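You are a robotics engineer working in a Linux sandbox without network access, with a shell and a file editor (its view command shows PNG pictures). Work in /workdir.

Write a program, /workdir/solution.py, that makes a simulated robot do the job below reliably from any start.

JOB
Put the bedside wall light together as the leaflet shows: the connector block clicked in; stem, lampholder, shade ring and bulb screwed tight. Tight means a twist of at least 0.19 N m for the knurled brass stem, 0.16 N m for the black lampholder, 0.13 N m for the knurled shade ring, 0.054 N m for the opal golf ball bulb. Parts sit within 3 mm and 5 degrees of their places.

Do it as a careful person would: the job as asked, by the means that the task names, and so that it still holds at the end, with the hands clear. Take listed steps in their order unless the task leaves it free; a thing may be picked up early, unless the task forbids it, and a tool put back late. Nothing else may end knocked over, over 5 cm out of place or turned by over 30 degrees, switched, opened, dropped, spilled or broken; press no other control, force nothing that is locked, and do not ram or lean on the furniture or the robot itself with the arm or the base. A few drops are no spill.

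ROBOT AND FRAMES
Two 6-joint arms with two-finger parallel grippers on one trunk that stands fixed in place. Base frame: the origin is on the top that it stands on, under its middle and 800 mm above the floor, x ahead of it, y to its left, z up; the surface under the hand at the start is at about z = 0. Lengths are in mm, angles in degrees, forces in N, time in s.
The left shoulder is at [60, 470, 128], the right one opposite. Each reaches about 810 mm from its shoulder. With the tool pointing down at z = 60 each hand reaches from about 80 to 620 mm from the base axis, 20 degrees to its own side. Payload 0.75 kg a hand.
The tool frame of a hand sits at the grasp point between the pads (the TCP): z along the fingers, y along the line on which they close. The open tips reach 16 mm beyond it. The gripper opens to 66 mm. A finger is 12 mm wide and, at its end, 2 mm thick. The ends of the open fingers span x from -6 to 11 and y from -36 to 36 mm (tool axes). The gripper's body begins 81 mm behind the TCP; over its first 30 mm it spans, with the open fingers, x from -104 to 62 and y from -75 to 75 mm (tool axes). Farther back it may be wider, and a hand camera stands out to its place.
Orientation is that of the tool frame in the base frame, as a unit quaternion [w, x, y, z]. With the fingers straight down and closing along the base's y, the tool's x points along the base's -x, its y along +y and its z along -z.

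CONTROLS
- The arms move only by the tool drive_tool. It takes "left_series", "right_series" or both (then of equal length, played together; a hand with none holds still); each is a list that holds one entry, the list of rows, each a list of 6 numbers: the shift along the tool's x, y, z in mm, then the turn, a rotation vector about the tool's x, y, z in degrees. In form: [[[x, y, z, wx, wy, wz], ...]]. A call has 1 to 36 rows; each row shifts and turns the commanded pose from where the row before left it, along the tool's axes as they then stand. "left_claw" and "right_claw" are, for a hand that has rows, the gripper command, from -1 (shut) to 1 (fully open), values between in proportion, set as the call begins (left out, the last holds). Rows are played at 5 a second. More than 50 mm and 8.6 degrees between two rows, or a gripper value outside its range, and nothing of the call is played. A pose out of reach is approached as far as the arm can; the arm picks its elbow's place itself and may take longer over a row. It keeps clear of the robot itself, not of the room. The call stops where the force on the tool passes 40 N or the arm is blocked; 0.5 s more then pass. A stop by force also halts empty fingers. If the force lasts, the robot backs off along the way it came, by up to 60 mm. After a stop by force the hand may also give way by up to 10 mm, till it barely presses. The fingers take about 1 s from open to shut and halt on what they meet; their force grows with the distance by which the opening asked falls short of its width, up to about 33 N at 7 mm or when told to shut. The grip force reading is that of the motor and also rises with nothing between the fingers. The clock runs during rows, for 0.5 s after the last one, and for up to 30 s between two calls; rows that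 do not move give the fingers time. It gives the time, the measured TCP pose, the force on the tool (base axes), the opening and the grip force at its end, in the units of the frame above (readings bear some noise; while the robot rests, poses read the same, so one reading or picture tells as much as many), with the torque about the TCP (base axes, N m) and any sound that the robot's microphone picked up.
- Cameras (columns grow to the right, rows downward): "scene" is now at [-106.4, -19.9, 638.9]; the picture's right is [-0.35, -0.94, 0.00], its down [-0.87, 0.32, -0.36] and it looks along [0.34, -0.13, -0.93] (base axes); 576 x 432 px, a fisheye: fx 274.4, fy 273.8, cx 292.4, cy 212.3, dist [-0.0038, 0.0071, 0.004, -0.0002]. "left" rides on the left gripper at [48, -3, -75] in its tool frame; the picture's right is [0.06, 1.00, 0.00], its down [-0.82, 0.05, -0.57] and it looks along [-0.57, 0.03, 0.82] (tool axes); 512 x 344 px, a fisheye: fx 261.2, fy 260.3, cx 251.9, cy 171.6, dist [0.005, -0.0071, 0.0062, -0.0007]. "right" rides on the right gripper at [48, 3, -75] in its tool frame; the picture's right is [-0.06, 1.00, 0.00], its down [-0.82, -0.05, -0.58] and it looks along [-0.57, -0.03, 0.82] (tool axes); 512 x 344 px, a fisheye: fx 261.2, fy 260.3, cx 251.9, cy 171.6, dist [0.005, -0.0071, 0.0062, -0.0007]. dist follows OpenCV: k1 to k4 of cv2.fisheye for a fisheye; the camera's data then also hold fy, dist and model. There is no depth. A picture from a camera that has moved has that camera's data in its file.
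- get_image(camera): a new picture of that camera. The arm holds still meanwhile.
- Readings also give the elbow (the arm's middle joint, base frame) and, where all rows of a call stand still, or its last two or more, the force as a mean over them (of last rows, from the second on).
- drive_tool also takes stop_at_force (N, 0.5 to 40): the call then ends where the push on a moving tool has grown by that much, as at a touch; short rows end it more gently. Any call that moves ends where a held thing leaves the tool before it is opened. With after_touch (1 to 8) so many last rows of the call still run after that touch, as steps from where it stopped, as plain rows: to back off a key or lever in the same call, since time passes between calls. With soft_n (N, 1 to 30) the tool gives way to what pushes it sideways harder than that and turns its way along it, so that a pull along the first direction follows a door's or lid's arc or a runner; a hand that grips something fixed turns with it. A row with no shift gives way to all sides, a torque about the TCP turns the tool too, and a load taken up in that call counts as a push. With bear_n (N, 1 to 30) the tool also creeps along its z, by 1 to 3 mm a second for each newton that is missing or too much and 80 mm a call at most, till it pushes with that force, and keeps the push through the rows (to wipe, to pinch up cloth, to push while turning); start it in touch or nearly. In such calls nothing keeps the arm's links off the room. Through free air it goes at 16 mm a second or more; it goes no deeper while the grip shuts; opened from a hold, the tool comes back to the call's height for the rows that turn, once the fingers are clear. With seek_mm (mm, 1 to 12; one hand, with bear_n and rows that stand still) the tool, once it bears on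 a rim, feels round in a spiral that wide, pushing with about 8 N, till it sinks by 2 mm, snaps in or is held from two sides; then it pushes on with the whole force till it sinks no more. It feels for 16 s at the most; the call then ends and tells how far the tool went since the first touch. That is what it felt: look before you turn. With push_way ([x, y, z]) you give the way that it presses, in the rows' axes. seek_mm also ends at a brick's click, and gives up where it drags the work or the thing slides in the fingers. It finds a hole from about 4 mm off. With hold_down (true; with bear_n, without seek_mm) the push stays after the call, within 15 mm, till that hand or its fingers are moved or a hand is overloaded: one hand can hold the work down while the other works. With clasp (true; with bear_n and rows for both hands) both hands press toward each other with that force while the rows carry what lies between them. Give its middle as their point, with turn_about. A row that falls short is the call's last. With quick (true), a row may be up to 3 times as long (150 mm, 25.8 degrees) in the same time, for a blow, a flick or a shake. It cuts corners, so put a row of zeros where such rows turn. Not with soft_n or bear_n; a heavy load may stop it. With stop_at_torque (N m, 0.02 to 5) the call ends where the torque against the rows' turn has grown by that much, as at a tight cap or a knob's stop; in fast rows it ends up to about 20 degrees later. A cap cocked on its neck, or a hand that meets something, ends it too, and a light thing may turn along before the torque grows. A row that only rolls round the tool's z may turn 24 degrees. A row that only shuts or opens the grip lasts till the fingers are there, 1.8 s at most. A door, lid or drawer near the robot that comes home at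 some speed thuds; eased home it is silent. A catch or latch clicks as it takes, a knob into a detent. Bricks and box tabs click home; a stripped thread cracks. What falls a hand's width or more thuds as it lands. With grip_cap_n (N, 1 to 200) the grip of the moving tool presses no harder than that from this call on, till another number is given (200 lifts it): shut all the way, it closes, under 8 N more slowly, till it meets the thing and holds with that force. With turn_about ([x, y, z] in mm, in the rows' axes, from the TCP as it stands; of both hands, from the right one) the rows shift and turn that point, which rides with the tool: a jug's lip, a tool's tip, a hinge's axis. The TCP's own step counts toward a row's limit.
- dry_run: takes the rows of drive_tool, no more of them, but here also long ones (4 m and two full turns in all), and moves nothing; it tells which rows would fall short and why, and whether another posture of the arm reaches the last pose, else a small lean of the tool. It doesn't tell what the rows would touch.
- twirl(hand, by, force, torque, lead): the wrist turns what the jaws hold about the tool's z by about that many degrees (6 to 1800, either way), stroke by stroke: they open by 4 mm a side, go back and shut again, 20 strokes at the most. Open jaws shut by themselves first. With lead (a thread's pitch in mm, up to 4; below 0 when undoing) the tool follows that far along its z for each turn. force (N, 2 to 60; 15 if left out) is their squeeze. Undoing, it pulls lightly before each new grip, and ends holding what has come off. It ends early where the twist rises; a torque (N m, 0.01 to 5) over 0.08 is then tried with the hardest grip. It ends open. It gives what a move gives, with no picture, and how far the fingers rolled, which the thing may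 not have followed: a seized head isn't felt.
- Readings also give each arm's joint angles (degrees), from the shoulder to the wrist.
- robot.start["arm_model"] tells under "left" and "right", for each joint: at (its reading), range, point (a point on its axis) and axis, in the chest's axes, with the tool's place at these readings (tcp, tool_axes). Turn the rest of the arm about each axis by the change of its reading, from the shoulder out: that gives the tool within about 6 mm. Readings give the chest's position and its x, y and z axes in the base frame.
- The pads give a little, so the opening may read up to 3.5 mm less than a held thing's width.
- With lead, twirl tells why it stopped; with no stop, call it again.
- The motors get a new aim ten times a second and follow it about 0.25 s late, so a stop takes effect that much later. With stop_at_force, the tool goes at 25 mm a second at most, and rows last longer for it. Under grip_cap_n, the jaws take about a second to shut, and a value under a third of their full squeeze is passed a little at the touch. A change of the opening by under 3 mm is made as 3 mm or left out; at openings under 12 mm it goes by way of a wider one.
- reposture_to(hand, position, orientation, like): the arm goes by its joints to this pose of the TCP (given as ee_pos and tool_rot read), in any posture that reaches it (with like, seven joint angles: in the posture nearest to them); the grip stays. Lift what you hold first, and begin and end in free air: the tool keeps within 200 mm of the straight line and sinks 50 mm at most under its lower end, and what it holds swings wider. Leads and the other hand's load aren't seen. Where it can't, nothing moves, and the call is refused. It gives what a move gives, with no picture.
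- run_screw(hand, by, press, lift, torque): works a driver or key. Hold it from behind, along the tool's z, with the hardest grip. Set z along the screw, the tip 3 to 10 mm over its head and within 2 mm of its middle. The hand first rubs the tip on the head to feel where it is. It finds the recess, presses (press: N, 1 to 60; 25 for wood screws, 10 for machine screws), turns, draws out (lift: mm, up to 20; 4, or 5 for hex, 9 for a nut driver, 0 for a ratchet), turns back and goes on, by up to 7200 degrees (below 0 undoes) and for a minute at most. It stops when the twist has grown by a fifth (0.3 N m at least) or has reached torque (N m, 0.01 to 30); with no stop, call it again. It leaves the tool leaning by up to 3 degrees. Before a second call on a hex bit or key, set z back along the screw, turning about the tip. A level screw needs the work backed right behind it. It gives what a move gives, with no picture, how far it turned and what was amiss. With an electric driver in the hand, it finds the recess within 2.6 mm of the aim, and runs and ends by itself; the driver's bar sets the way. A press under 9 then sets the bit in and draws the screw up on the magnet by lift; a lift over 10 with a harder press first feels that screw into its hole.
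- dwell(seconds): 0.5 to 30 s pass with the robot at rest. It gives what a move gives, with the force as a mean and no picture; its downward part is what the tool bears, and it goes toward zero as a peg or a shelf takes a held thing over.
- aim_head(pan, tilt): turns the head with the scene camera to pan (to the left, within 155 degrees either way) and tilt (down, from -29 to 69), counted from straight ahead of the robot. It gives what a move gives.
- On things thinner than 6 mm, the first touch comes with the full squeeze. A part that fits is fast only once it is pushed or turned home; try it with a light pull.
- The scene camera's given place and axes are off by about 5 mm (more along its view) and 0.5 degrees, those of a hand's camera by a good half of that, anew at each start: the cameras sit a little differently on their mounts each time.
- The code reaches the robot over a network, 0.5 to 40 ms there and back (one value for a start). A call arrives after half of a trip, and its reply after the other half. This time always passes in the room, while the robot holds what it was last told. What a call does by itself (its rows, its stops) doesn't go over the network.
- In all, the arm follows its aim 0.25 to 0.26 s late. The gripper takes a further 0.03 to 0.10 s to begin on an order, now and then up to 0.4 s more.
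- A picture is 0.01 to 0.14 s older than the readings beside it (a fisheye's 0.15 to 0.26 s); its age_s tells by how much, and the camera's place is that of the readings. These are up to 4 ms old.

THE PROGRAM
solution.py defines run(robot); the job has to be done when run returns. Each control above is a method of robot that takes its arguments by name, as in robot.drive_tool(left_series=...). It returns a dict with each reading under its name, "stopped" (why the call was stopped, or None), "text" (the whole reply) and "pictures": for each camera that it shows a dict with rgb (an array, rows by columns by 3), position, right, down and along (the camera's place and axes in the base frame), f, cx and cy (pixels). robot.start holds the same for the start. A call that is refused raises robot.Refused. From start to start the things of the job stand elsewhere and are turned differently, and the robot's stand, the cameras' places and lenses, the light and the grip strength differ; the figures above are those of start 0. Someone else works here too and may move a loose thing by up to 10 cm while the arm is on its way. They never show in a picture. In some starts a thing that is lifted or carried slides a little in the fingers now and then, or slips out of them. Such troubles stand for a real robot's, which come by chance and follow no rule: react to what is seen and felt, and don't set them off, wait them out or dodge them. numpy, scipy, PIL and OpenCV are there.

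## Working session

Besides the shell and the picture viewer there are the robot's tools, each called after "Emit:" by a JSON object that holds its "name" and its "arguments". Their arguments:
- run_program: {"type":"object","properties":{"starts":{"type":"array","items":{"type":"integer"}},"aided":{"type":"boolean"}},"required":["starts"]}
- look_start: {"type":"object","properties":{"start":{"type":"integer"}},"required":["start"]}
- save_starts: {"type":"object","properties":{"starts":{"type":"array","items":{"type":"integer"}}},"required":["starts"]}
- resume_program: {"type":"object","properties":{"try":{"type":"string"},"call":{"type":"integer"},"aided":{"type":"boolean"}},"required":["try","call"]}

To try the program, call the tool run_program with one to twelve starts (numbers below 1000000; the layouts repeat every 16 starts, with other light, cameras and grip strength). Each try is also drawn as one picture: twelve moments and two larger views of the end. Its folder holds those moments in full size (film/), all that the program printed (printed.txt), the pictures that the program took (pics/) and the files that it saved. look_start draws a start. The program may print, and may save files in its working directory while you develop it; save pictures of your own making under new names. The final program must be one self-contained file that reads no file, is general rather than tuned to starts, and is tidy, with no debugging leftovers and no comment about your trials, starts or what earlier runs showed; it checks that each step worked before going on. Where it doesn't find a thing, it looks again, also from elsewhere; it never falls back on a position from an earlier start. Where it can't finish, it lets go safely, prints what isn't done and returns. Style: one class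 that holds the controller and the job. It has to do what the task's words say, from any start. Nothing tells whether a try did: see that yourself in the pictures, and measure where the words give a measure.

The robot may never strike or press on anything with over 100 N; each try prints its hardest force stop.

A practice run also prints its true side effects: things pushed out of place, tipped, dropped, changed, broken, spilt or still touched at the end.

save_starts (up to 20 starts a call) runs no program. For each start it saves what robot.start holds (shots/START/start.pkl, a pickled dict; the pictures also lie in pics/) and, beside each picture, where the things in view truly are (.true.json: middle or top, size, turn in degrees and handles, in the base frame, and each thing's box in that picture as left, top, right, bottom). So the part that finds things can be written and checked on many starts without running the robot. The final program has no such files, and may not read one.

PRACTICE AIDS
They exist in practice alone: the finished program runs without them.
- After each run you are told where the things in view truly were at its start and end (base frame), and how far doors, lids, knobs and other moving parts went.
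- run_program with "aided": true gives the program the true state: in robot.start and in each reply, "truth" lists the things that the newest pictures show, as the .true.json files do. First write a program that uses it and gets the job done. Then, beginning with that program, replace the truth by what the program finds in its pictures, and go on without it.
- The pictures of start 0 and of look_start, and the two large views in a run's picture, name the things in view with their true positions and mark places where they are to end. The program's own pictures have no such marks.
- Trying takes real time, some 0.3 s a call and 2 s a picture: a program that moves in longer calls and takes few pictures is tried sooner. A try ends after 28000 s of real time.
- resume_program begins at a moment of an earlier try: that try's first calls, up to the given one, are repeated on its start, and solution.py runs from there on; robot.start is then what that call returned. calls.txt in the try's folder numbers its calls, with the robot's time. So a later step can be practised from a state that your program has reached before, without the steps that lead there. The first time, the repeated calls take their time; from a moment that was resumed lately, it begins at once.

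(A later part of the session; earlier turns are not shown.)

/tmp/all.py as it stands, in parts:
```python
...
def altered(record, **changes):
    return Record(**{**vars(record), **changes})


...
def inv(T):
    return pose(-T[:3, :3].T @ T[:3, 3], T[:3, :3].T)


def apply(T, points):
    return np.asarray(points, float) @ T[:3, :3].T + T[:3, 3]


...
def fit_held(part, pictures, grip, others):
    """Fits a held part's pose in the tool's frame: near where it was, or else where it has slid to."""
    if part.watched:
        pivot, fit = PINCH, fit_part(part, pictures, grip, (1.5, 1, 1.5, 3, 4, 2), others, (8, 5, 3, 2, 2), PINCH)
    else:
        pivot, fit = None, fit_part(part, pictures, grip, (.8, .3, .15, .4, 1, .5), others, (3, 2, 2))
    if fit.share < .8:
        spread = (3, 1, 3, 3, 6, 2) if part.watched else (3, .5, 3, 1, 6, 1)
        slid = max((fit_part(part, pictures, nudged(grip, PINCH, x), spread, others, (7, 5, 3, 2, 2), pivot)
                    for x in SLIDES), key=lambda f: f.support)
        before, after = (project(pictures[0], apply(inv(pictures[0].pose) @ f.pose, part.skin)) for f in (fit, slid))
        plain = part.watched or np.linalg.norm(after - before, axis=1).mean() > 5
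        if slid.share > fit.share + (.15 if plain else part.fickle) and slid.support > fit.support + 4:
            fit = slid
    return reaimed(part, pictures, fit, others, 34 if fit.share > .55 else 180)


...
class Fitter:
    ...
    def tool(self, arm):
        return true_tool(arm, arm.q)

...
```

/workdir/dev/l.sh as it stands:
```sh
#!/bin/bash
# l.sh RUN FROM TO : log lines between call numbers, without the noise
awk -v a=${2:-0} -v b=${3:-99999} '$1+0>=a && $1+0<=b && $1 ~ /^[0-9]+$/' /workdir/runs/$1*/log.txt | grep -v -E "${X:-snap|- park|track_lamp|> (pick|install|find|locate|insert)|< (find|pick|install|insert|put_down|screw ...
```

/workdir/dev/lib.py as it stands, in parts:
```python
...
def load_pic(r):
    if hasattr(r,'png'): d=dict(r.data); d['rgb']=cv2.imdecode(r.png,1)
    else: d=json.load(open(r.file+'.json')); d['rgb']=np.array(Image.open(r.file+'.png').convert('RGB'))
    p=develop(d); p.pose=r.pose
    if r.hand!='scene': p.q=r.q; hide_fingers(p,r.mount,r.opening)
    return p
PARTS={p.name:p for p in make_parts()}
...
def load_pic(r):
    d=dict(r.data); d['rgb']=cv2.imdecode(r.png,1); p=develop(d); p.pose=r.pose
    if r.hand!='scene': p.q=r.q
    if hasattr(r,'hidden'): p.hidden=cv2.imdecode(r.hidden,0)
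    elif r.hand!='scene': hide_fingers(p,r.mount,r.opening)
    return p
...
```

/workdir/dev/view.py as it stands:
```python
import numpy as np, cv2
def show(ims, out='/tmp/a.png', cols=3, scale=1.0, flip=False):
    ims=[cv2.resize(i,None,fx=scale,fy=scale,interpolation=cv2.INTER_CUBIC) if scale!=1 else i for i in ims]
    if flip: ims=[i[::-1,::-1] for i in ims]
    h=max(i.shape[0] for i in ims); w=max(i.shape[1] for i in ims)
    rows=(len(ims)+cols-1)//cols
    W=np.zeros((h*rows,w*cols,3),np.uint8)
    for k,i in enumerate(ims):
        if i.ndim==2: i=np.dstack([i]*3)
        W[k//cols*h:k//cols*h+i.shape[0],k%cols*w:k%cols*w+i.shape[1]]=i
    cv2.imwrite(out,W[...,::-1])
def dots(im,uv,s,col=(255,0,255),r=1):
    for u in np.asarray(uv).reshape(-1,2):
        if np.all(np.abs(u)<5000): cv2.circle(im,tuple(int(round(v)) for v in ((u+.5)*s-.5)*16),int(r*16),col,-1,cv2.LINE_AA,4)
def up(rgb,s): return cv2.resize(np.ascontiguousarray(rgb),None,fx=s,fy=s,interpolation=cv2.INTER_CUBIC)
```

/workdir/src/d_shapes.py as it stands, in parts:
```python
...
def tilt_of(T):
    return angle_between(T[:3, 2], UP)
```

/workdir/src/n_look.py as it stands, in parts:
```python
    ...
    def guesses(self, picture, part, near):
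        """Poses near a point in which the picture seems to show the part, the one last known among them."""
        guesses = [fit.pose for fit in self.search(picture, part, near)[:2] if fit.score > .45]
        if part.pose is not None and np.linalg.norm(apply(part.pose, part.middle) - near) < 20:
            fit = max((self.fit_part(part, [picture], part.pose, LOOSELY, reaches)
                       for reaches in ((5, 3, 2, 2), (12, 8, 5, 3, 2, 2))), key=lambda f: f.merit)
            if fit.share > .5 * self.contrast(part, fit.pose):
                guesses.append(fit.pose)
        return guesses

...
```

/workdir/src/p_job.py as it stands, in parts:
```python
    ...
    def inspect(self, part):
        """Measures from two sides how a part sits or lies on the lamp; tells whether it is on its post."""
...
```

View /tmp/v.png

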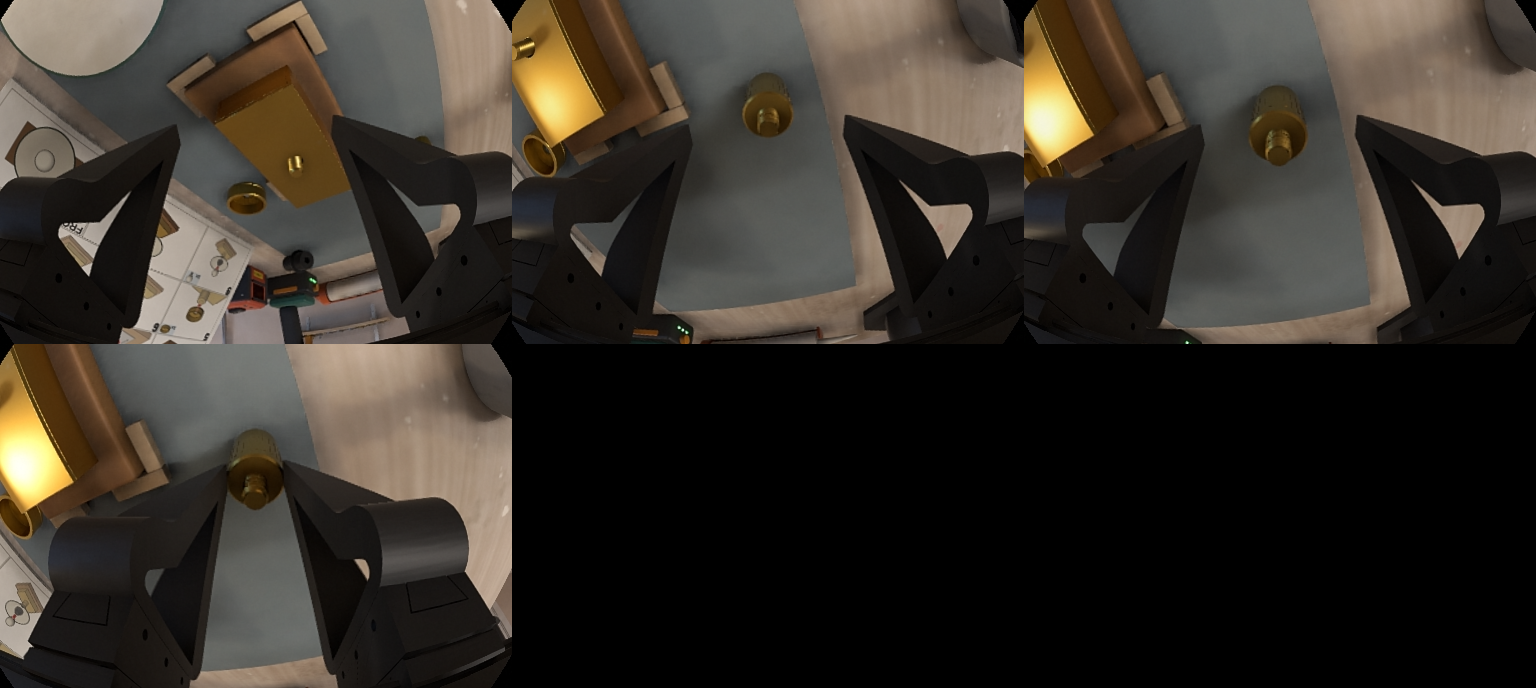

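```bash
cd /workdir && sed -n 1,125p dev/devbase.py | cut -c1-200; W=200 dev/l.sh 039_start112 192 235
```

```text
import pickle, time, traceback, base64, zlib, sys
np.set_printoptions(precision=1, suppress=True, linewidth=250, floatmode='fixed')
CHECKPOINT = None
class Spy:
    def __init__(s, robot):
        s.r = robot; s.start = robot.start; s.Refused = robot.Refused; s.calls = []; s.truth = {}; s.fresh = set(); s.see(robot.start); s.base = 0; s.dev = None
    def see(s, r):
        t = r.get('truth') or []
        t = t['things'] if isinstance(t, dict) else t
        if t and r.get('pictures'): s.fresh = {x['name'] for x in t}
        for x in t: s.truth[x['name']] = x
    def __getattr__(s, name):
        def call(**k):
            try: r = getattr(s.r, name)(**k)
            except s.Refused as e:
                s.dev.say('REFUSED', name, e); s.calls.append((name, k, {'refused': str(e)})); raise
            s.see(r)
            if name == 'get_image': s.last = r['pictures'][k['camera']]
            s.calls.append((name, k, {a: b for a, b in r.items() if a not in ('pictures', 'truth')}))
            if r.get('stopped') or r.get('heard'): s.dev.say('!!', r.get('stopped'), '|', r.get('heard'))
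            return r
        return call
    def true(s, word):
        return ([v for k, v in s.truth.items() if k.endswith(word)] + [None])[0]
WORD = {'brass cover': 'cover', 'lampholder': 'black lampholder', 'shade ring': 'ring', 'shade': 'dish shade'}
def brief(v):
    if isinstance(v, np.ndarray) and v.shape == (4, 4): return '<%s t%.1f h%.0f>' % (v[:3, 3], tilt_of(v), heading(v[:3, 2] if 10 < tilt_of(v) < 170 else v[:3, 0]))
    if isinstance(v, Record):
        if hasattr(v, 'side'): return v.hand
        if hasattr(v, 'name'): return v.name
        if hasattr(v, 'share'): return 'fit(%.2f of %d x%s%s)' % (v.share, v.count, v.x[:6], ' score %.2f' % v.score if hasattr(v, 'score') else '')
        if hasattr(v, 'final'): return 'move(%s %s tilt %d w %d final %s %s -> %s)' % (v.part.name, v.arm.hand, 180 - tilt_of(v.hold.tool), v.hold.width, v.final, brief(v.start), brief(v.end))
        return 'rec'
    if isinstance(v, (float, np.floating)): return '%.1f' % v
    if isinstance(v, (tuple, list)): return '(' + ','.join(brief(x) for x in v[:4]) + ')'
    return str(v)[:80]
LOGGED = 'make_room find_bench learn_arms track_lamp survey locate find measure_held watch choose_move confirm pick carry hover lower release withdraw put_down insert press click_in stroke tighten reg
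LOGGED += [n for n in 'finish examine'.split() if hasattr(Fitter, n)]
class Dev(Fitter):
    def __init__(s, robot):
        s.spy = Spy(robot); s.spy.dev = s; s.pics = []; s.out = open('log.txt', 'w'); s.depth = 0; s.marks = {}; s.t0 = time.process_time()
        if CHECKPOINT:
            c = pickle.loads(zlib.decompress(base64.b64decode(CHECKPOINT))); now = robot.start; s.spy.start = c['start']; Fitter.__init__(s, s.spy); s.spy.base = c['n']; s.spy.truth = dict(c['truth'],
            for a, d in zip(s.arms, c['arms']): vars(a).update(d); a.held = a.held and [p for p in s.parts if p.name == a.held][0]
            for p, d in zip(s.parts, c['parts']): vars(p).update(d)
            s.parts[0].seat[1, 3] = c['clip']; s.scenery = KEEP_OUT + [(BENCH + FIXTURES, np.eye(4))]; s.landmarks = ([BENCH[1:]] + [p.landmarks for p in s.parts if p.fitted])[-1]; [vars(p).update(pos
        else: Fitter.__init__(s, s.spy); s.resumed = False
        for name in LOGGED:
            if hasattr(s, name): setattr(s, name, s.wrap(name, getattr(s, name)))
    def n(s): return s.spy.base + len(s.spy.calls)
    def note(s, reply):
        Fitter.note(s, reply)
        for arm in s.arms:
            arm.force = np.array(reply[arm.hand + '_wrist_force']); arm.twist = -np.dot(reply[arm.hand + '_moment'], read_pose(reply, arm.hand)[:3, 2])
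    fails = 5
    def recover(s, move):
        s.fails -= 1; Fitter.recover(s, move)
        if s.fails <= 0: s.mark('stop'); raise RuntimeError('dev: too many setbacks')
    def say(s, *a): print('%4d %4.0f' % (s.n(), s.reply['time']), ' ' * s.depth + ' '.join(str(x) for x in a), file=s.out, flush=True)
    def mark(s, tag):
        start = dict(s.spy.start); start['pictures'] = {k: dict(v, rgb=v['rgb'][:8, :8]) for k, v in start['pictures'].items()}
        s.marks[s.n()] = dict(tag=tag, n=s.n(), start=start, truth=dict(s.spy.truth), clip=s.parts[0].seat[1, 3],
                              arms=[dict(vars(a), held=a.held and a.held.name) for a in s.arms], parts=[{k: getattr(p, k) for k in ('pose', 'leads', 'fitted', 'secured')} for p in s.parts])
        s.marks[s.n()] = pickle.loads(pickle.dumps(s.marks[s.n()])); s.say('== MARK', tag)
    def wrap(s, name, f):
        def g(*a, **k):
            if name == 'park' and a[0].parked: return f(*a, **k)
            if name in ('find', 'inspect'): s.mark(name + ' ' + a[0].name)
            big = name in ('find_bench learn_arms locate find pick put_down insert click_in screw install inspect recover fit reach_thread track_lamp'.split())
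            if big: s.say('>', name, *[brief(x) for x in a])
            s.depth += 1; t = time.process_time()
            try: r = f(*a, **k)
            except RuntimeError as e:
                s.depth -= 1
                if not hasattr(e, 'told'): e.told = 1; s.say('XX', name, e, *[s.state(x) for x in a if hasattr(x, 'side')])
                raise
            s.depth -= 1; extra = [s.state(x) for x in a if hasattr(x, 'side')] if name not in ('park', 'track_lamp') else []
            if name in ('locate', 'inspect', 'confirm', 'regrip'): extra += [s.versus(x) for x in a if hasattr(x, 'name')]
            if name in ('measure_held', 'watch'): extra = [brief(fit_held.last), s.versus(a[0].held), 'grip', brief(a[0].grip)]; fit_held.last = None
            if name == 'survey': extra = ['\n' + ' ' * 14 + s.versus(p) + ' leads %d' % len(p.leads or ()) for p in s.parts if not p.fitted]
            if name == 'learn_arms': extra = ['\n   %s %d %s' % (x.hand, len(x.sightings), x.faults) for x in s.arms] + ['clip', s.parts[0].seat[1, 3]]
            if name == 'find_bench': extra = [brief(inv(s.arms[0].base))]
            t = time.process_time() - t
            s.say('<' if big else '-', name, '' if r is None else brief(r), *extra, 'cpu %.0f' % t if t > 3 else ''); return r
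        return g
    def bench(s):
        t = s.spy.true('pattress')
        return t and shift(*t['centre'][:2]) @ turn(z=wrap(t['yaw'] + 90, 180))
    def true(s, part):
        t = s.spy.true(WORD.get(part.name, part.name))
        return t and s.bench() is not None and (apply(inv(s.bench()), t['centre']), t['yaw'], t['tilt'], t['name'] in s.spy.fresh)
    def versus(s, part):
        t = s.true(part)
        if part.pose is None: return '%s: unknown; true %s' % (part.name, t and t[0])
        m = apply(part.pose, part.middle); text = '%s: mine %s t%.1f' % (part.name, m, tilt_of(part.pose))
        return text + (' ERR%s %s t%d y%d' % ('' if t[3] else '(stale)', m - t[0], t[2], t[1]) if t else '')
    def state(s, arm):
        T = s.tool(arm); extra = ''
        if arm.held: H = T @ arm.grip; extra = ' foot %s t%.1f' % (H[:3, 3], tilt_of(H))
        return '[%s %s t%.0f r%.0f%s o%.1f F%s tw%.2f]' % (arm.hand[0], T[:3, 3], 180 - tilt_of(T), arm.sense * arm.q[5], extra, arm.opening, arm.force, arm.twist)
    def keep(s, p, arm):
        s.pics.append(Record(png=cv2.imencode('.png', s.spy.last['rgb'])[1], data={k: v for k, v in s.spy.last.items() if k != 'rgb'}, n=s.n(), hand=arm.hand if arm else 'scene', pose=p.pose,
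                             hidden=cv2.imencode('.png', p.hidden)[1], poses={x.name: x.pose for x in s.parts}, truth=dict(s.spy.truth), fresh=set(s.spy.fresh), fitted=[x.name for x in s.parts if x.fi
                             **(dict(q=p.q, opening=arm.opening, mount=true_mount(arm), held=arm.held and arm.held.name, grip=arm.grip, sighted=arm.sighted, sightings=len(arm.sightings)) if arm else {
    def snap(s, arm):
        k = len(arm.sightings); p = Fitter.snap(s, arm); s.keep(p, arm)
        s.say('. snap', arm.hand, p.pose[:3, 3], 'SIGHT' if len(arm.sightings) > k else '', 'sd', np.round(np.sqrt(np.diag(arm.doubt)[12:14]), 1), arm.faults[12:14], arm.sighted); return p
    def fit_part(s, part, pictures, T, spread, *a):
        f = Fitter.fit_part(s, part, pictures, T, spread, *a)
        if spread[0] <= 2: s.say('  fit', part.name, brief(T), '->', brief(f.pose), '%.2f of %d' % (f.share, f.count))
        return f
    def roll(s, arm, angle, pace, **k):
        r = Fitter.roll(s, arm, angle, pace, **k)
        if pace < 5: s.say('  roll to %.1f at %.1f tw %.2f' % (angle, arm.sense * arm.q[5], arm.twist))
        return r
    def send(s, arm, *a, **k):
        r = Fitter.send(s, arm, *a, **k)
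        if sys._getframe(1).f_code.co_name == 'press': s.say('  push', s.state(arm))
        return r
    def overview(s):
        p = Fitter.overview(s); s.keep(p, None); return p
    def save(s): pickle.dump(dict(pics=s.pics, calls=s.spy.calls, marks=s.marks, base=s.spy.base), open('log.pkl', 'wb'))
    def find_bench(s):
 195 391 - shut [r [-107.7 0.1 33.9] t21 r-12 o23.8 F[-1.7 -7.1 1.6] tw0.01] 
 197 393 - measure_held fit(0.71 of 57 x[-0.0 0.2 0.0 -0.1 -0.3 0.3]) stem: mine [-108.1 -2.5 50.2] t91.0 ERR [-1.1 -0.5 0.2] t90 y-179 grip <[24.6 0.4 18.7] t110.3 h-180> 
 197 393 > put_down right <[-105.0 -75.0 12.0] t0.0 h30>
 200 404 XX measure_held it has slid in the fingers [r [-111.9 -80.0 73.8] t70 r144 foot [-104.2 -75.2 44.3] t0.3 o23.5 F[-1.2 0.2 1.2] tw0.03]
 200 404 > recover move(stem right tilt 70 w 24 final False <[-108.0 -29.1 25.4] t91.1 h91> -> <[-105.0 -75.0 12.0] t0.0 h30>)
 201 406 > put_down right <[-108.4 -29.3 25.2] t90.8 h90>
 204 416 - measure_held fit(0.77 of 59 x[2.6 -0.4 1.3 -0.1 -0.2 0.2]) stem: mine [-106.9 -1.8 58.3] t89.9 ERR [0.1 0.2 1.3] t89 y-180 grip <[27.1 0.1 20.1] t110.5 h-180> 
 204 416 - carry [r [-107.1 3.1 67.6] t20 r-12 foot [-106.8 -29.3 58.2] t89.9 o23.5 F[-1.8 -8.2 0.1] tw0.05] 
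 205 418 - hover [r [-108.9 3.5 40.9] t21 r-12 foot [-108.6 -29.1 31.9] t90.7 o23.5 F[0.4 1.8 2.5] tw0.05] 
 206 420 - lower <[-109.1 -29.6 25.5] t91.0 h91> [r [-109.6 3.0 34.4] t21 r-12 foot [-109.1 -29.6 25.5] t91.0 o23.5 F[-0.9 1.2 9.3] tw0.00] 
 210 427 < recover 
 210 427 == MARK find stem
 214 432 < locate True stem: mine [-110.0 -2.4 24.2] t87.6 ERR [-1.0 -0.4 0.2] t90 y-179 
 214 432 - choose_move move(stem right tilt 60 w 24 final False <[-109.4 -29.9 23.1] t87.6 h91> -> <[-105.0 -75.0 12.0] t0.0 h30>) cpu 4
 216 439 - confirm (<[-109.3 -29.9 23.4] t88.2 h91>,0.2) [r [-110.8 22.3 73.8] t27 r-13 o65.5 F[-2.2 -17.1 -1.6] tw0.05] stem: mine [-109.8 -2.5 24.3] t88.2 ERR [-0.8 -0.5 0.3] t90 y-179 
 221 444 - confirm (<[-109.4 -29.6 23.7] t88.4 h91>,0.4) [r [-110.4 11.4 53.3] t28 r-12 o65.5 F[-1.5 -13.2 0.1] tw0.04] stem: mine [-109.8 -2.1 24.4] t88.4 ERR [-0.8 -0.1 0.4] t90 y-179 
 225 452 - shut [r [-110.0 1.5 33.6] t28 r-12 o23.8 F[-0.1 4.8 -0.9] tw0.03] 
 227 454 - measure_held fit(0.64 of 59 x[-0.5 0.4 -0.1 -0.0 0.4 0.1]) stem: mine [-110.1 -1.4 51.5] t89.4 ERR [-1.1 -0.4 -0.5] t90 y-179 grip <[22.3 0.4 23.2] t119.4 h180> 
 227 454 > put_down right <[-105.0 -75.0 12.0] t0.0 h30>
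 230 466 - measure_held fit(0.31 of 59 x[0.1 0.3 0.0 0.0 -0.1 -0.0]) stem: mine [-106.5 -75.8 70.7] t0.5 ERR [-0.5 -0.8 2.7] t3 y109 grip <[22.4 0.7 23.2] t119.5 h180> 
 230 466 - carry [r [-114.1 -81.1 74.0] t61 r135 foot [-106.5 -75.5 43.2] t0.5 o23.5 F[-0.6 -0.5 2.3] tw-0.02] 
 231 467 - hover [r [-112.3 -81.1 48.5] t61 r140 foot [-104.7 -76.0 17.5] t0.1 o23.5 F[0.2 -0.1 2.3] tw-0.01] 
 232 469 - lower <[-103.9 -74.1 15.1] t0.4 h30> [r [-111.7 -79.5 45.9] t61 r141 foot [-103.9 -74.1 15.1] t0.4 o23.5 F[0.2 -8.7 10.6] tw0.04] 
```

```bash
cd /workdir && cat src/d_shapes.py; sed -n 60,125p src/g_search.py
```

```text
# ------------------------------------------------------------------- bench

# The bench's frame has its origin on the table under the middle of the pattress.
MAT_TOP, PLATE_TOP, NIPPLE_TOP, COVER_TOP = 12., 32.1, 67.5, 56.
BOARD = box((-140, -360, 0), (140, 360, MAT_TOP), MAT, step=10)
PATTRESS = box((-45.3, -80.35, MAT_TOP), (45.3, 80.35, 30.5), OAK, fillet=3.5)
PLATE = box((-23.65, -54.95, 31.6), (23.65, 54.95, PLATE_TOP), STEEL, step=3)
NIPPLE = lathed([(0, 32), (4.3, 32), (4.3, 51), (4.75, 51.5), (4.75, NIPPLE_TOP), (0, NIPPLE_TOP)], BRASS, step=2)
BENCH = [BOARD, PATTRESS, PLATE, NIPPLE]

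# The cover in its place, and what stands out of the shade: the lampholder's barrel, later with the ring on it.
HOOD = box((-28, -59.8, COVER_TOP - 26), (28, 59.8, COVER_TOP), BRASS)
CROWN = [(13.6, 148), (12.6, 149), (0, 149)]
BARREL = lathed([(0, 122), (13.6, 122)] + CROWN, DARK, step=1.5, rims={1: (NONE, NONE)})
COLLAR = lathed([(0, 123.3), (21.65, 123.3), (21.65, 135.1), (13.6, 135.1)] + CROWN, DARK, step=1.5)
CLIPS = (20.5, 47.9)
DOWN = np.diag([-1., 1., -1.])

# The corner blocks round the pattress, and the wooden stand for the bulb.
FIXTURES = [box((x, y, MAT_TOP), (x + 37, y + 37, 23)) for x in (-56, 19) for y in (-91, 54)]
FIXTURES += [box((60 - x, -325 - y, MAT_TOP), (60 + x, -325 + y, 28.5)) for x, y in ((14, 9), (9, 14))]


# ------------------------------------------------------------------- parts

# A colour has the look of its outline, the least tint of a part, and limits: sums that it keeps positive,
# with weights for the brightness, the redness and the yellowness beyond the mat's, and a constant.
BRASSY = Record(look=BRASS, least=.3, limits=[(0, -9, 10, -1.2), (0, 15, 0, -.6)])
INKY = Record(look=BLACK, least=.67, limits=[(-5, 0, 0, -2), (0, 0, -10, 2), (0, 16, 0, .8)])
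MILKY = Record(look=WHITE, least=-1, limits=[(8, -22, 0, -.7), (6, 0, 0, -.6), (0, 40, 0, -1)])
RUDDY = Record(look=ORANGE, least=0, limits=[(4, 16, -4.8, -4.1)])


def pinches(width, heights, tilts, spin=0., point=(2, 0, 10), cost=0., roll=0.):
    """Holds across a part's middle: from above at tilt 0, else tilted about the line of the jaws.

    The point of the tool's frame comes to lie on the part's axis at each of the heights.
    """
    hand = pose(R=DOWN) @ turn(z=roll) @ inv(pose(point))
    return [Record(tool=shift(z=height) @ turn(z=spin) @ turn(y=tilt) @ hand,
                   width=width, slant=0, cost=cost + abs(tilt) / 15 + rank + (tilt < 0))
            for rank, height in enumerate(heights) for tilt in sorted({t * way for t in tilts for way in (-1, 1)})]


def endwise(length):
    """Holds on the two ends of a round part."""
    return [Record(tool=shift(z=length / 2) @ turn(x=side) @ shift(-2, 0, -10), width=length, slant=0, cost=10)
            for side in (-90, 90)]


def make_part(name, colour, solids, seat, entry, holds, rests, odd=(), thread=None, spare=(), spins=24, squeeze=200,
              bite=3, above=None, watched=0, fickle=.22, ball=0, perches=(), landmarks=(HOOD,)):
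    """A part's own frame has its origin in the middle of its foot, and z upward when it is fitted.

    From above, it comes straight down to its seat. It first meets the lamp at entry, and has
    gone in once it sinks by its bite. Its holds serve to fit it, and the spare ones only to
    move it about. It mostly lies in its rests, seldom in the odd ones, and in its perches if
    it falls onto the lamp. Where it shows badly to the hand that holds it, it is watched at
    this angle from the vertical. A slide in the fingers that hardly shows counts only if it
    fits better by fickle. Where most of it is a ball, ball is the height of that ball's
    middle. Its landmarks show where the lamp is once it has been fitted.
    """
    skin = np.vstack([solid.skin(max(1.1, solids[0].radius / 32)) for solid in solids])
    coarse = np.vstack([solid.skin(11) for solid in solids])
    middle = UP * skin[:, 2].max() / 2
    return Record(name=name, colour=colour, solids=solids, seat=seat, entry=entry, holds=holds, rests=rests,
                  odd=list(odd), thread=thread, spare=list(spare), squeeze=squeeze, bite=bite, watched=watched,
                  fickle=fickle, ball=ball, above=above or entry + 14, landmarks=[PATTRESS, *landmarks],
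                  perches=[turn(z=bearing) @ T for bearing in range(0, 360, 15) for T in perches], round=spins > 2,
                  spins=[turn(z=360 * i / spins) for i in range(spins)], skin=skin, middle=middle,
                  radius=np.linalg.norm(skin - middle, axis=1).max(), balls=np.c_[coarse, np.zeros(len(coarse))],
                  pose=None, leads=[], failures=[], taker=None, secured=False, fitted=False)


def make_thread(pitch, tight, width, height, squeeze, depth=10):
    """A thread, the twists at which it is snug and tight, and the light hold along its axis that turns it."""
    return Record(pitch=pitch, snug=min(.05, .55 * tight), tight=tight, squeeze=squeeze,
                  hold=pinches(width, [height], [0], point=(0, 0, depth))[0])


def make_parts():
    """The parts in the leaflet's order."""
    level, steep, over = (0, 15, 30, 45, 60), (15, 30, 40, 50, 60, 70), (90, 105, 120, 135, 150, 165, 180)
    any_tilt, arc = (15, 30, 45, 55, 65, 75, 85), np.radians(np.arange(-15, 90, 15))
    globe = [(0, 19), (7.2, 19), (11, 24), (13.6, 30), (15.9, 36), (19.2, 42),
             *zip(22.6 * np.cos(arc), 54 + 22.6 * np.sin(arc)), (0, 76.6)]
    rim = [Record(tool=shift(61, 0, 20.5) @ turn(y=tilt) @ turn(z=side) @ pose(R=DOWN) @ shift(-3, 0, -14),
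                  width=3, slant=.83, cost=(60 - tilt) / 2) for tilt in (58, 55, 52) for side in (-90, 90)]
    stem, holder = make_thread(1.5, .19, 24.5, 24, 14), make_thread(1.5, .16, 27, 36, 10)
    ring, bulb = make_thread(2.2, .13, 43, 14, 7), make_thread(2.6, .054, 45, 54, 5, depth=4)
    skewed = [hold for roll, depth in product((-32, 32), (9, 12))
              for hold in pinches(45, (54,), (55, 75, 90), point=(2, 0, depth), cost=depth - 5, roll=roll)]
    levers = [box((x - 2.2, -7.1, 13.4), (x + 2.2, 7.1, 14.1), LEVER, step=2.5) for x in (-7, 0, 7)]
    return [
        make_part('connector block', RUDDY, [box((-12, -9, 0), (12, 9, 13.7), ORANGE, step=2)] + levers,
                  shift(0, np.mean(CLIPS), PLATE_TOP) @ turn(z=90), 5, pinches(18, (10.5, 12), level[:3]),
                  [(0, 0)], [(90, 0), (0, 90), (180, 0)], spins=2, bite=1.5, landmarks=BENCH[2:],
                  spare=pinches(18, (10,), (45, 60)) + pinches(24, (11,), level, 90)
                  + pinches(18, (7,), (45, 60) + over, point=(2, 0, 15.5), cost=2)
                  + pinches(24, (7,), (45, 60) + over, 90, point=(2, 0, 15.5), cost=2)),
        make_part('brass cover', BRASSY,
                  [box((-59.8, -28, 0), (59.8, 28, 26), BRASS),
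                   lathed([(0, 25), (5.2, 25), (5.2, 26), (0, 26)], step=2, rims={2: (HOLE, HOLE)})],
                  shift(z=COVER_TOP - 26) @ turn(z=90), 12.5, pinches(56, (16,), level), [(0, 0)], spins=2,
                  above=51, spare=pinches(56, (20, 25), level[:3], cost=2)),
        make_part('stem', BRASSY,
                  [lathed([(0, 0), (12.1, 0), (12.1, 39.5), (4.15, 39.5), (4.15, 55), (0, 55)], BRASS, step=2,
                          rims={2: (BRASS, CREASE), 4: (BRASS, CREASE)})],
                  shift(z=COVER_TOP), 11.5, [stem.hold], [(0, 0), (0, 90)], [], stem,
                  pinches(24.5, (24,), steep) + pinches(24.5, (20, 30, 10), over[:2], cost=2) + endwise(55),
                  bite=2.4, fickle=.45, perches=[shift(6, 0, COVER_TOP + 12.1) @ turn(y=90)]),
        make_part('cup', BRASSY,
                  [lathed([(5.8, .5), (21.7, .5), (21.7, 16), (18.9, 16), (18.9, 3), (5.8, 3)], BRASS, step=2,
                          rims={3: (CREASE, CREASE)})],
                  shift(z=96), 15, pinches(44, (10.5, 12.5), level), [(0, 0)], [(0, 90), (0, 180)],
                  spare=pinches(44, (6,), over) + endwise(16),
                  perches=[shift(38, 0, COVER_TOP + 8) @ turn(y=y) @ shift(z=-8) for y in (0, 180)]),
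        make_part('lampholder', INKY,
                  [lathed([(0, 0), (14.7, 0), (14.7, 17.9), (19.9, 17.9), (19.9, 21.2), (14, 21.2), (14, 49.4),
                           (13.2, 50.2), (0, 50.2)], BLACK, step=2)],
                  shift(z=99), 12, [holder.hold], [(0, 0), (0, 102)], [(0, 75), (0, 180)], holder,
                  pinches(27, (34, 38), steep) + pinches(39, (19.5,), (50, 60, 70) + over, cost=4) + endwise(50),
                  bite=2),
        make_part('shade', MILKY,
                  [lathed([(15.4, 0), (24, 0), (70, 21.8), (68.2, 22.1), (68.2, 24.2), (24, 1.7), (15.4, 1.7)],
                          rims={3: (NONE, WHITE), 4: (WHITE, NONE), 6: (WHITE, DARK)})],
                  shift(z=120), 29, rim, [(0, 0)], bite=6, watched=35, landmarks=[HOOD, BARREL]),
        make_part('shade ring', INKY,
                  [lathed([(14.4, 1), (21.6, 1), (21.6, 12.9), (14.4, 12.9)], BLACK, step=2,
                          rims={3: (BLACK, CREASE)})],
                  shift(z=122.2), 27, [ring.hold], [(0, 0), (0, 30)], [(0, 90)], ring,
                  pinches(43, (10, 12), level) + endwise(13), landmarks=[HOOD, COLLAR],
                  perches=[shift(r, 0, z) @ turn(y=y) for r, z, y in ((36, 129, -24), (14, 140, 55), (6, 140, 32))]),
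        make_part('bulb', MILKY,
                  [lathed(globe, OPAL, step=2),
                   lathed([(0, 0), (3.3, 0), (6.3, 3), (6.3, 19), (0, 19)], METAL, step=2)],
                  shift(z=132), 17, [bulb.hold] + pinches(45, (54,), any_tilt, point=(2, 0, 5))
                  + pinches(45, (54,), any_tilt, point=(3, 0, 10), cost=4), [(0, 73), (0, 60), (0, 92)], [(0, 0)], bulb,
                  pinches(45, (54,), over[:2], point=(3, 0, 10)) + skewed, squeeze=15, bite=6, watched=65, ball=54,
                  perches=[shift(36, 0, 153) @ turn(z=yaw) @ turn(y=-90) @ shift(z=-54) for yaw in (-70, 0, 70)])]


def underside(part, T):
    """The height of the part's lowest point."""
    return np.min(part.skin @ T[2, :3]) + T[2, 3]


def resting(part, rest, yaw, x, y, ground):
    """The part's pose when it lies in one of its rests with its middle over x, y."""
    T = shift(x, y) @ turn(z=yaw) @ turn(*rest) @ shift(*-part.middle)
    return shift(z=ground - underside(part, T)) @ T


def nudged(T, pivot, x):
    """The pose T, shifted and turned about a pivot along the outer frame's axes."""
    return pose(pivot + x[:3], rot(x[3:6])) @ shift(*-pivot) @ T


def squared(part, T):
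    """The same pose of a round part, spun so that its y lies level."""
    return T @ turn(z=heading(-T[2, :2])) if part.round and abs(T[2, 2]) < .995 else T


def tilt_of(T):
    return angle_between(T[:3, 2], UP)
    if part.colour is RUDDY:
        view = cv2.morphologyEx(view, cv2.MORPH_CLOSE, np.ones((int(8 / grid[2]) | 1,) * 2, np.uint8))
    covered = cv2.dilate(cast(known, picture.pose[:3, 3], *grid), None, iterations=round(2.5 / grid[2]))
    return np.where(covered > 0, np.minimum(view, 0), view)


def patches(picture, part, tint, known, centre, half):
    """The middles and half widths of the patches of the part's colour that are about large enough."""
    spacing, height = 2.5, 24
    half = (np.array(half) / spacing).astype(int)
    view = np.uint8(tint_view(picture, part, tint, known, centre, half, spacing, height) > 0)
    stats = cv2.connectedComponentsWithStats(cv2.morphologyEx(view, cv2.MORPH_OPEN, np.ones((3, 3), np.uint8)))[2][1:]
    return [(np.r_[centre + spacing * (box[1::-1] + box[3:1:-1] / 2 - half), height], spacing * box[2:4].max() / 2)
            for box in stats if .2 < box[4] * (spacing / part.radius) ** 2 < 20 and box[2:4].max() * spacing < 260]


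def slopes_of(image):
    return np.dstack(np.gradient(cv2.GaussianBlur(image, (0, 0), 1.2)))


def poses_on(picture, part, tint, known, centre, ground, reach):
    """The poses near the centre, best first, in which the part fills a patch of its colour to its outline."""
    spacing, height, eye = np.clip(part.radius / 20, 1.2, 3), ground + 12, picture.pose[:3, 3]
    half, steps = int((1.6 * part.radius + 6) / spacing), int(reach / spacing)
    grid = centre, [half + steps] * 2, spacing, height
    view, pixels = np.maximum(tint_view(picture, part, tint, known, *grid), -.4), floor_pixels(picture, *grid)
    slopes = slopes_of(sample(picture.tones, pixels) @ np.float32(part.colour.look[:3]))
    slopes *= (shown(picture, pixels) / (np.linalg.norm(slopes, axis=-1) + .015))[..., None]
    found = []
    for rest in part.rests + part.odd:
        yaws = range(0, 360, 15) if any(rest) else range(0, 180, 6)
        for yaw in [0] if part.round and rest[1] % 180 == 0 else yaws:
            T = resting(part, rest, yaw, *centre, ground)
            body = np.float32(cast(apply(T, part.skin), eye, centre, [half] * 2, spacing, height))
            rim, outline = cv2.dilate(body, None, iterations=int(5 / spacing) + 1) - body, slopes_of(body)
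            fills = (cv2.matchTemplate(view, body / (body.sum() + 1), cv2.TM_CCORR)
                     - cv2.matchTemplate(np.maximum(view, 0), rim / (rim.sum() + 1), cv2.TM_CCORR))
            outline /= np.linalg.norm(outline, axis=-1).sum() + 1
            scores = .35 * fills + .65 * cv2.matchTemplate(slopes, outline, cv2.TM_CCORR)
            at = np.array(np.unravel_index(np.argmax(scores), scores.shape))
            found.append(Record(score=scores.max(), rest=rest, yaw=yaw, pose=shift(*(at - steps) * spacing) @ T))
    return sorted(found, key=lambda f: -f.score)


def fit_part(part, pictures, T, spread, others, reaches=(5, 3, 2, 2), pivot=None):
    """Fits a part's pose, which is near T, to pictures; others are the bodies that may hide it."""
    pivot = apply(T, part.middle) if pivot is None else pivot

    def sight(i, picture):
        view, slip = inv(picture.pose), slice(6 + 3 * i, 9 + 3 * i)
        return (picture, part.solids, lambda x: view @ shift(*x[slip]) @ nudged(T, pivot, x),
                [(solids, view @ place) for solids, place in others])

    slips = [.4] * 3 * len(pictures) if len(pictures) > 1 else []
    fit = fit_edges([sight(*numbered) for numbered in enumerate(pictures)], np.r_[spread, slips], reaches)
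    fit.pose = nudged(T, pivot, fit.x)
    return fit


def reaimed(part, pictures, fit, others, widest):
    """A ball fits whichever way its part points, so other ways are tried, up to the widest angle from the fit's."""
    ball, fits = apply(fit.pose, part.ball * UP), []
    for angle in range(17, widest + 1, 17) if part.ball and len(pictures) > 1 else ():
        for way in np.linspace(0, 360, int(21 * np.sin(np.radians(angle))) + 1, False):
            T = nudged(fit.pose, ball, np.r_[0, 0, 0, fit.pose[:3, :3] @ rot((0, 0, way))[:, 0] * angle])
            fits.append(fit_part(part, pictures, T, (1, 1, 1, 20, 20, 20), others, (14, 9, 5, 3, 2), ball))
```

```bash
cd /workdir && sed -n 60,120p dev/lib.py | cut -c1-200; ls dev; grep -n "def keep" -A4 dev/devbase.py | cut -c200-400
```

```text
from PIL import Image
def load_run(run):
    D=pickle.load(open(f'/workdir/runs/{run}/log.pkl','rb'))
    for r in D['pics']:
        b=f'/workdir/runs/{run}/pics/{r.n:03d}_{r.hand}'; r.file=b
    return D
def load_pic(r):
    if hasattr(r,'png'): d=dict(r.data); d['rgb']=cv2.imdecode(r.png,1)
    else: d=json.load(open(r.file+'.json')); d['rgb']=np.array(Image.open(r.file+'.png').convert('RGB'))
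    p=develop(d); p.pose=r.pose
    if r.hand!='scene': p.q=r.q; hide_fingers(p,r.mount,r.opening)
    return p
PARTS={p.name:p for p in make_parts()}
def overlay(r,names=None,s=1.5,gamma=.6):
    p=load_pic(r); im=up((255*(p.rgb/255)**gamma).astype(np.uint8),s)
    for n,T in r.poses.items():
        if T is not None and (names is None or n in names): draw(im,p,PARTS[n].solids,inv(p.pose)@T,s)
    cv2.drawContours(im,[(c*s).astype(np.int32) for c in cv2.findContours(p.hidden,1,1)[0]],-1,(0,255,0),1)
    im=np.ascontiguousarray(im[::-1,::-1]) if r.hand!='scene' else im; cv2.putText(im,str(r.n),(5,20),0,.6,(255,255,0),2); return im
def load_run(run): return pickle.load(open(glob.glob(f'/workdir/runs/{run}*/log.pkl')[0],'rb'))
def load_pic(r):
    d=dict(r.data); d['rgb']=cv2.imdecode(r.png,1); p=develop(d); p.pose=r.pose
    if r.hand!='scene': p.q=r.q
    if hasattr(r,'hidden'): p.hidden=cv2.imdecode(r.hidden,0)
    elif r.hand!='scene': hide_fingers(p,r.mount,r.opening)
    return p
def offline(D,n):
    c=D['marks'][n]; s=Fitter(Record(start=c['start'],Refused=KeyError))
    for a,d in zip(s.arms,c['arms']): vars(a).update(d); a.held=a.held and [p for p in s.parts if p.name==a.held][0]
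    for p,d in zip(s.parts,c['parts']): vars(p).update(d)
    s.parts[0].seat[1,3]=c['clip']; s.scenery=KEEP_OUT+[(BENCH+FIXTURES,np.eye(4))]; s.landmarks=([BENCH[1:]]+[p.landmarks for p in s.parts if p.fitted])[-1]; return s
def pic_at(D,n): return [r for r in D['pics'] if r.n==n][0]
def state(D,n):
    """the Fitter as it was after call n"""
    s=offline(D,max(m for m in D['marks'] if m<=n)); s.note([c[2] for c in D['calls'][:n-D['base']] if 'time' in c[2]][-1])
    r=[p for p in D['pics'] if p.n<=n][-1]
    for p in s.parts: p.pose=r.poses[p.name]; p.fitted=p.name in r.fitted
    for a in s.arms:
        mine=[p for p in D['pics'] if p.n<=n and p.hand==a.hand]; a.command=a.q.copy(); a.parked=abs(a.q-a.home).max()<4
        a.held=mine and mine[-1].held and [p for p in s.parts if p.name==mine[-1].held][0] or None
        if a.held: a.grip=mine[-1].grip
    return s
ba1.py
ba2.py
base.py
base2.py
bias.py
cal.py
cam.py
ck.py
col.py
devbase.py
dims.py
dry.py
e1.py
e2.py
e3.py
ed.py
err1.py
err2.py
heldset.py
heldtest.py
kin.py
l.sh
lag.py
lib.py
light.pkl
locstat.py
mont.py
old
pecks.py
replay.py
shares.py
slides.py
stiff.py
sunk.py
takemap.py
thand.py
tsearch.py
view.py
x20.py
x21.py
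x22.py
x_bulb.py
x_dish.py
x_drop.py
x_tight.py


 x.fitted],
lse {})))
```

```bash
cd /workdir && cat dev/heldset.py dev/heldtest.py | cut -c1-220; ls -la /tmp/*.pkl 2>/dev/null
```

```text
exec(open('/workdir/dev/lib.py').read())
import re
WORD = {'brass cover': 'cover', 'lampholder': 'black lampholder', 'shade ring': 'ring', 'shade': 'dish shade'}
out=[]
for f in sorted(glob.glob('/workdir/runs/0[23]*/log.txt')):
    run=f.split('/')[-2]
    if run<'028' or run[:3] in('034','035','036'): continue
    D=load_run(run); chain=None
    for l in open(f):
        if '> pick' in l: chain=[]; out.append((run,'final True' in l,chain))
        m=re.search(r'^\s*(\d+).*measure_held +fit.*?\) ([a-z ]+): mine \[(.*?)\] t([\d.]+) ERR \[(.*?)\] t(\d+)',l)
        if not m or m[2] in('shade','bulb'): continue
        r=[r for r in D['pics'] if r.n<=int(m[1])][-1]
        if r.hand=='scene' or not r.held: continue
        r.true=np.array(m[3].split(),float)-np.array(m[5].split(),float); r.truth=None; r.ttilt=float(m[6]); chain.append(r)
pickle.dump([o for o in out if o[2]],open('/tmp/held.pkl','wb')); print(len(out))
exec(open('/workdir/dev/lib.py').read())
import collections
C=pickle.load(open('/tmp/held.pkl','rb')); names=sys.argv[1].split(',')
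def moved_px(p,part,A,B):
    a,b=[project(p,apply(inv(p.pose)@T,part.skin)) for T in (A,B)]; return np.sqrt(np.mean(np.sum((a-b)**2,1)))
for run,final,chain in C:
    part=PARTS[chain[0].held]
    if part.name.split()[-1] not in names: continue
    grip=chain[0].grip
    for i,r in enumerate(chain):
        p=load_pic(r); tool=r.poses[part.name]@inv(r.grip); view=inv(tool); q=altered(p,pose=view@p.pose)
        others=[(PARTS[n].solids,view@T) for n,T in r.poses.items() if T is not None and n!=part.name]
        fit=fit_part(part,[q],grip,(.8,.3,.15,.4,1,.5),others,(3,2,2)); s=''
        err=lambda f:apply(view[:3,:3].tolist() and tool@f.pose,part.middle)-r.true
        if fit.share<.8:
            slid=max((fit_part(part,[q],nudged(grip,PINCH,x),(3,.5,3,1,6,1),others,(7,5,3,2,2),None) for x in SLIDES),key=lambda f:f.support)
            if slid.share>fit.share+.15 and slid.support>fit.support+4:
                d=moved_px(q,part,fit.pose,slid.pose); a,b=err(fit),err(slid)
                print(run,r.n,i,'F' if final else 't',part.name[:8],'px %.1f'%d,'share %.2f %.2f'%(fit.share,slid.share),'stay',a.round(1),'slid',b.round(1),'BETTER' if np.linalg.norm(b)<np.linalg.norm(a)-.7 else 'worse'
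                if d>2.5: fit=slid
        grip=fit.pose
-rw-r--r-- 1 agent agent     11036 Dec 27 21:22 /tmp/ba1.pkl
-rw-r--r-- 1 agent agent     81620 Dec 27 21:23 /tmp/ba2.pkl
-rw-r--r-- 1 agent agent   1460330 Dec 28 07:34 /tmp/drill.pkl
-rw-r--r-- 1 agent agent 194599913 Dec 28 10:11 /tmp/held.pkl
-rw-r--r-- 1 agent agent    593418 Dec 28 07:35 /tmp/lay.pkl
```

```bash
cd /workdir && time python3 dev/heldset.py && cat > dev/heldcmp.py <<'E'
exec(open('/workdir/dev/lib.py').read())
C=pickle.load(open('/tmp/held.pkl','rb')); half=int(sys.argv[1])
OLD=SLIDES.copy(); NEW=np.vstack([OLD,[(0,0,15,0,0,0),(0,0,20,0,0,0)]]); n=0
for run,final,chain in C[half::2]:
    part=PARTS[chain[0].held]
    for i,r in enumerate(chain):
        p=load_pic(r); tool=r.poses[part.name]@inv(r.grip); view=inv(tool); q=altered(p,pose=view@p.pose)
        others=[(PARTS[k].solids,view@T) for k,T in r.poses.items() if T is not None and k!=part.name]
        SLIDES=OLD; a=fit_held(part,[q],r.grip,others); SLIDES=NEW; b=fit_held(part,[q],r.grip,others); n+=1
        err=lambda f:(apply(tool@f.pose,part.middle)-r.true).round(1)
        if np.abs(a.pose-b.pose).max()>.3: print(run,r.n,i,part.name,'old %.2f'%a.share,err(a),'new %.2f'%b.share,err(b),'tilt',round(tilt_of(tool@b.pose)),r.ttilt,flush=True)
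print(n)
E
(python3 dev/heldcmp.py 0 > /tmp/h0.txt 2>&1 & python3 dev/heldcmp.py 1 > /tmp/h1.txt 2>&1; wait); cat /tmp/h0.txt /tmp/h1.txt
```

```text
596
028_start38 280 0 lampholder old 0.87 [-0.5  0.1 -0.3] new 0.73 [  3.2   4.5 -10. ] tilt 79 102.0
030_start32 125 1 stem old 0.44 [ 6.8  4.8 -2. ] new 0.28 [ 0.5 -0.  -0.5] tilt 1 1.0
031_start36 299 0 lampholder old 0.84 [-1.6  1.   2.2] new 0.98 [-1.2 -0.4  0.8] tilt 1 1.0
031_start37 162 0 stem old 0.63 [-0.7  2.2  3.3] new 0.66 [ 0.2 -0.3 -1.9] tilt 2 0.0
530
039_start114 155 0 stem old 0.30 [-1.9 -8.2 21.9] new 0.68 [-0.3 -0.  -2.2] tilt 2 0.0
039_start114 158 1 stem old 0.27 [5.  4.1 3.6] new 0.43 [-1.  -1.6 -6.6] tilt 19 24.0
532
real	0m8.481s
user	0m3.786s
sys	0m2.328s
```

```bash
cd /workdir && grep -n "merit" src/b_vision.py; cat > dev/heldcmp.py <<'E'
exec(open('/workdir/dev/lib.py').read())
import inspect
C=pickle.load(open('/tmp/held.pkl','rb')); half=int(sys.argv[1])
OLD=SLIDES.copy(); NEW=np.vstack([OLD,[(0,0,15,0,0,0),(0,0,20,0,0,0)]]); n=0
old=fit_held
exec(inspect.getsource(fit_held).replace('key=lambda f: f.support','key=lambda f: f.merit'))
for run,final,chain in C[half::2]:
    part=PARTS[chain[0].held]
    for i,r in enumerate(chain):
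        p=load_pic(r); tool=r.poses[part.name]@inv(r.grip); view=inv(tool); q=altered(p,pose=view@p.pose)
        others=[(PARTS[k].solids,view@T) for k,T in r.poses.items() if T is not None and k!=part.name]
        SLIDES=OLD; a=old(part,[q],r.grip,others); SLIDES=NEW; b=fit_held(part,[q],r.grip,others); n+=1
        err=lambda f:(apply(tool@f.pose,part.middle)-r.true).round(1)
        if np.abs(a.pose-b.pose).max()>.8: print(run,r.n,i,part.name,'old %.2f'%a.share,err(a),'new %.2f'%b.share,err(b),'tilt',round(tilt_of(tool@b.pose)),r.ttilt,flush=True)
print(n)
E
(python3 dev/heldcmp.py 0 > /tmp/h0.txt 2>&1 & python3 dev/heldcmp.py 1 > /tmp/h1.txt 2>&1; wait); cat /tmp/h0.txt /tmp/h1.txt
```

```text
266:                  merit=support - .3 * len(b))
028_start38 280 0 lampholder old 0.87 [-0.5  0.1 -0.3] new 0.73 [  3.2   4.5 -10. ] tilt 79 102.0
030_start32 125 1 stem old 0.44 [ 6.8  4.8 -2. ] new 0.28 [ 0.5 -0.  -0.5] tilt 1 1.0
031_start36 299 0 lampholder old 0.84 [-1.6  1.   2.2] new 0.98 [-1.2 -0.4  0.8] tilt 1 1.0
031_start37 162 0 stem old 0.63 [-0.7  2.2  3.3] new 0.66 [ 0.2 -0.3 -1.9] tilt 2 0.0
039_start112 392 1 lampholder old 0.59 [ 0.1  0.4 -0. ] new 0.61 [ 0.4 -0.6  1.7] tilt 3 4.0
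039_start113 271 1 lampholder old 0.69 [ 0.4  2.3 -4.7] new 0.71 [-0.6  1.5 -1.3] tilt 11 13.0
530
039_start114 155 0 stem old 0.30 [-1.9 -8.2 21.9] new 0.68 [-0.3 -0.  -2.2] tilt 2 0.0
039_start114 158 1 stem old 0.27 [5.  4.1 3.6] new 0.43 [-1.  -1.6 -6.6] tilt 19 24.0
532
```

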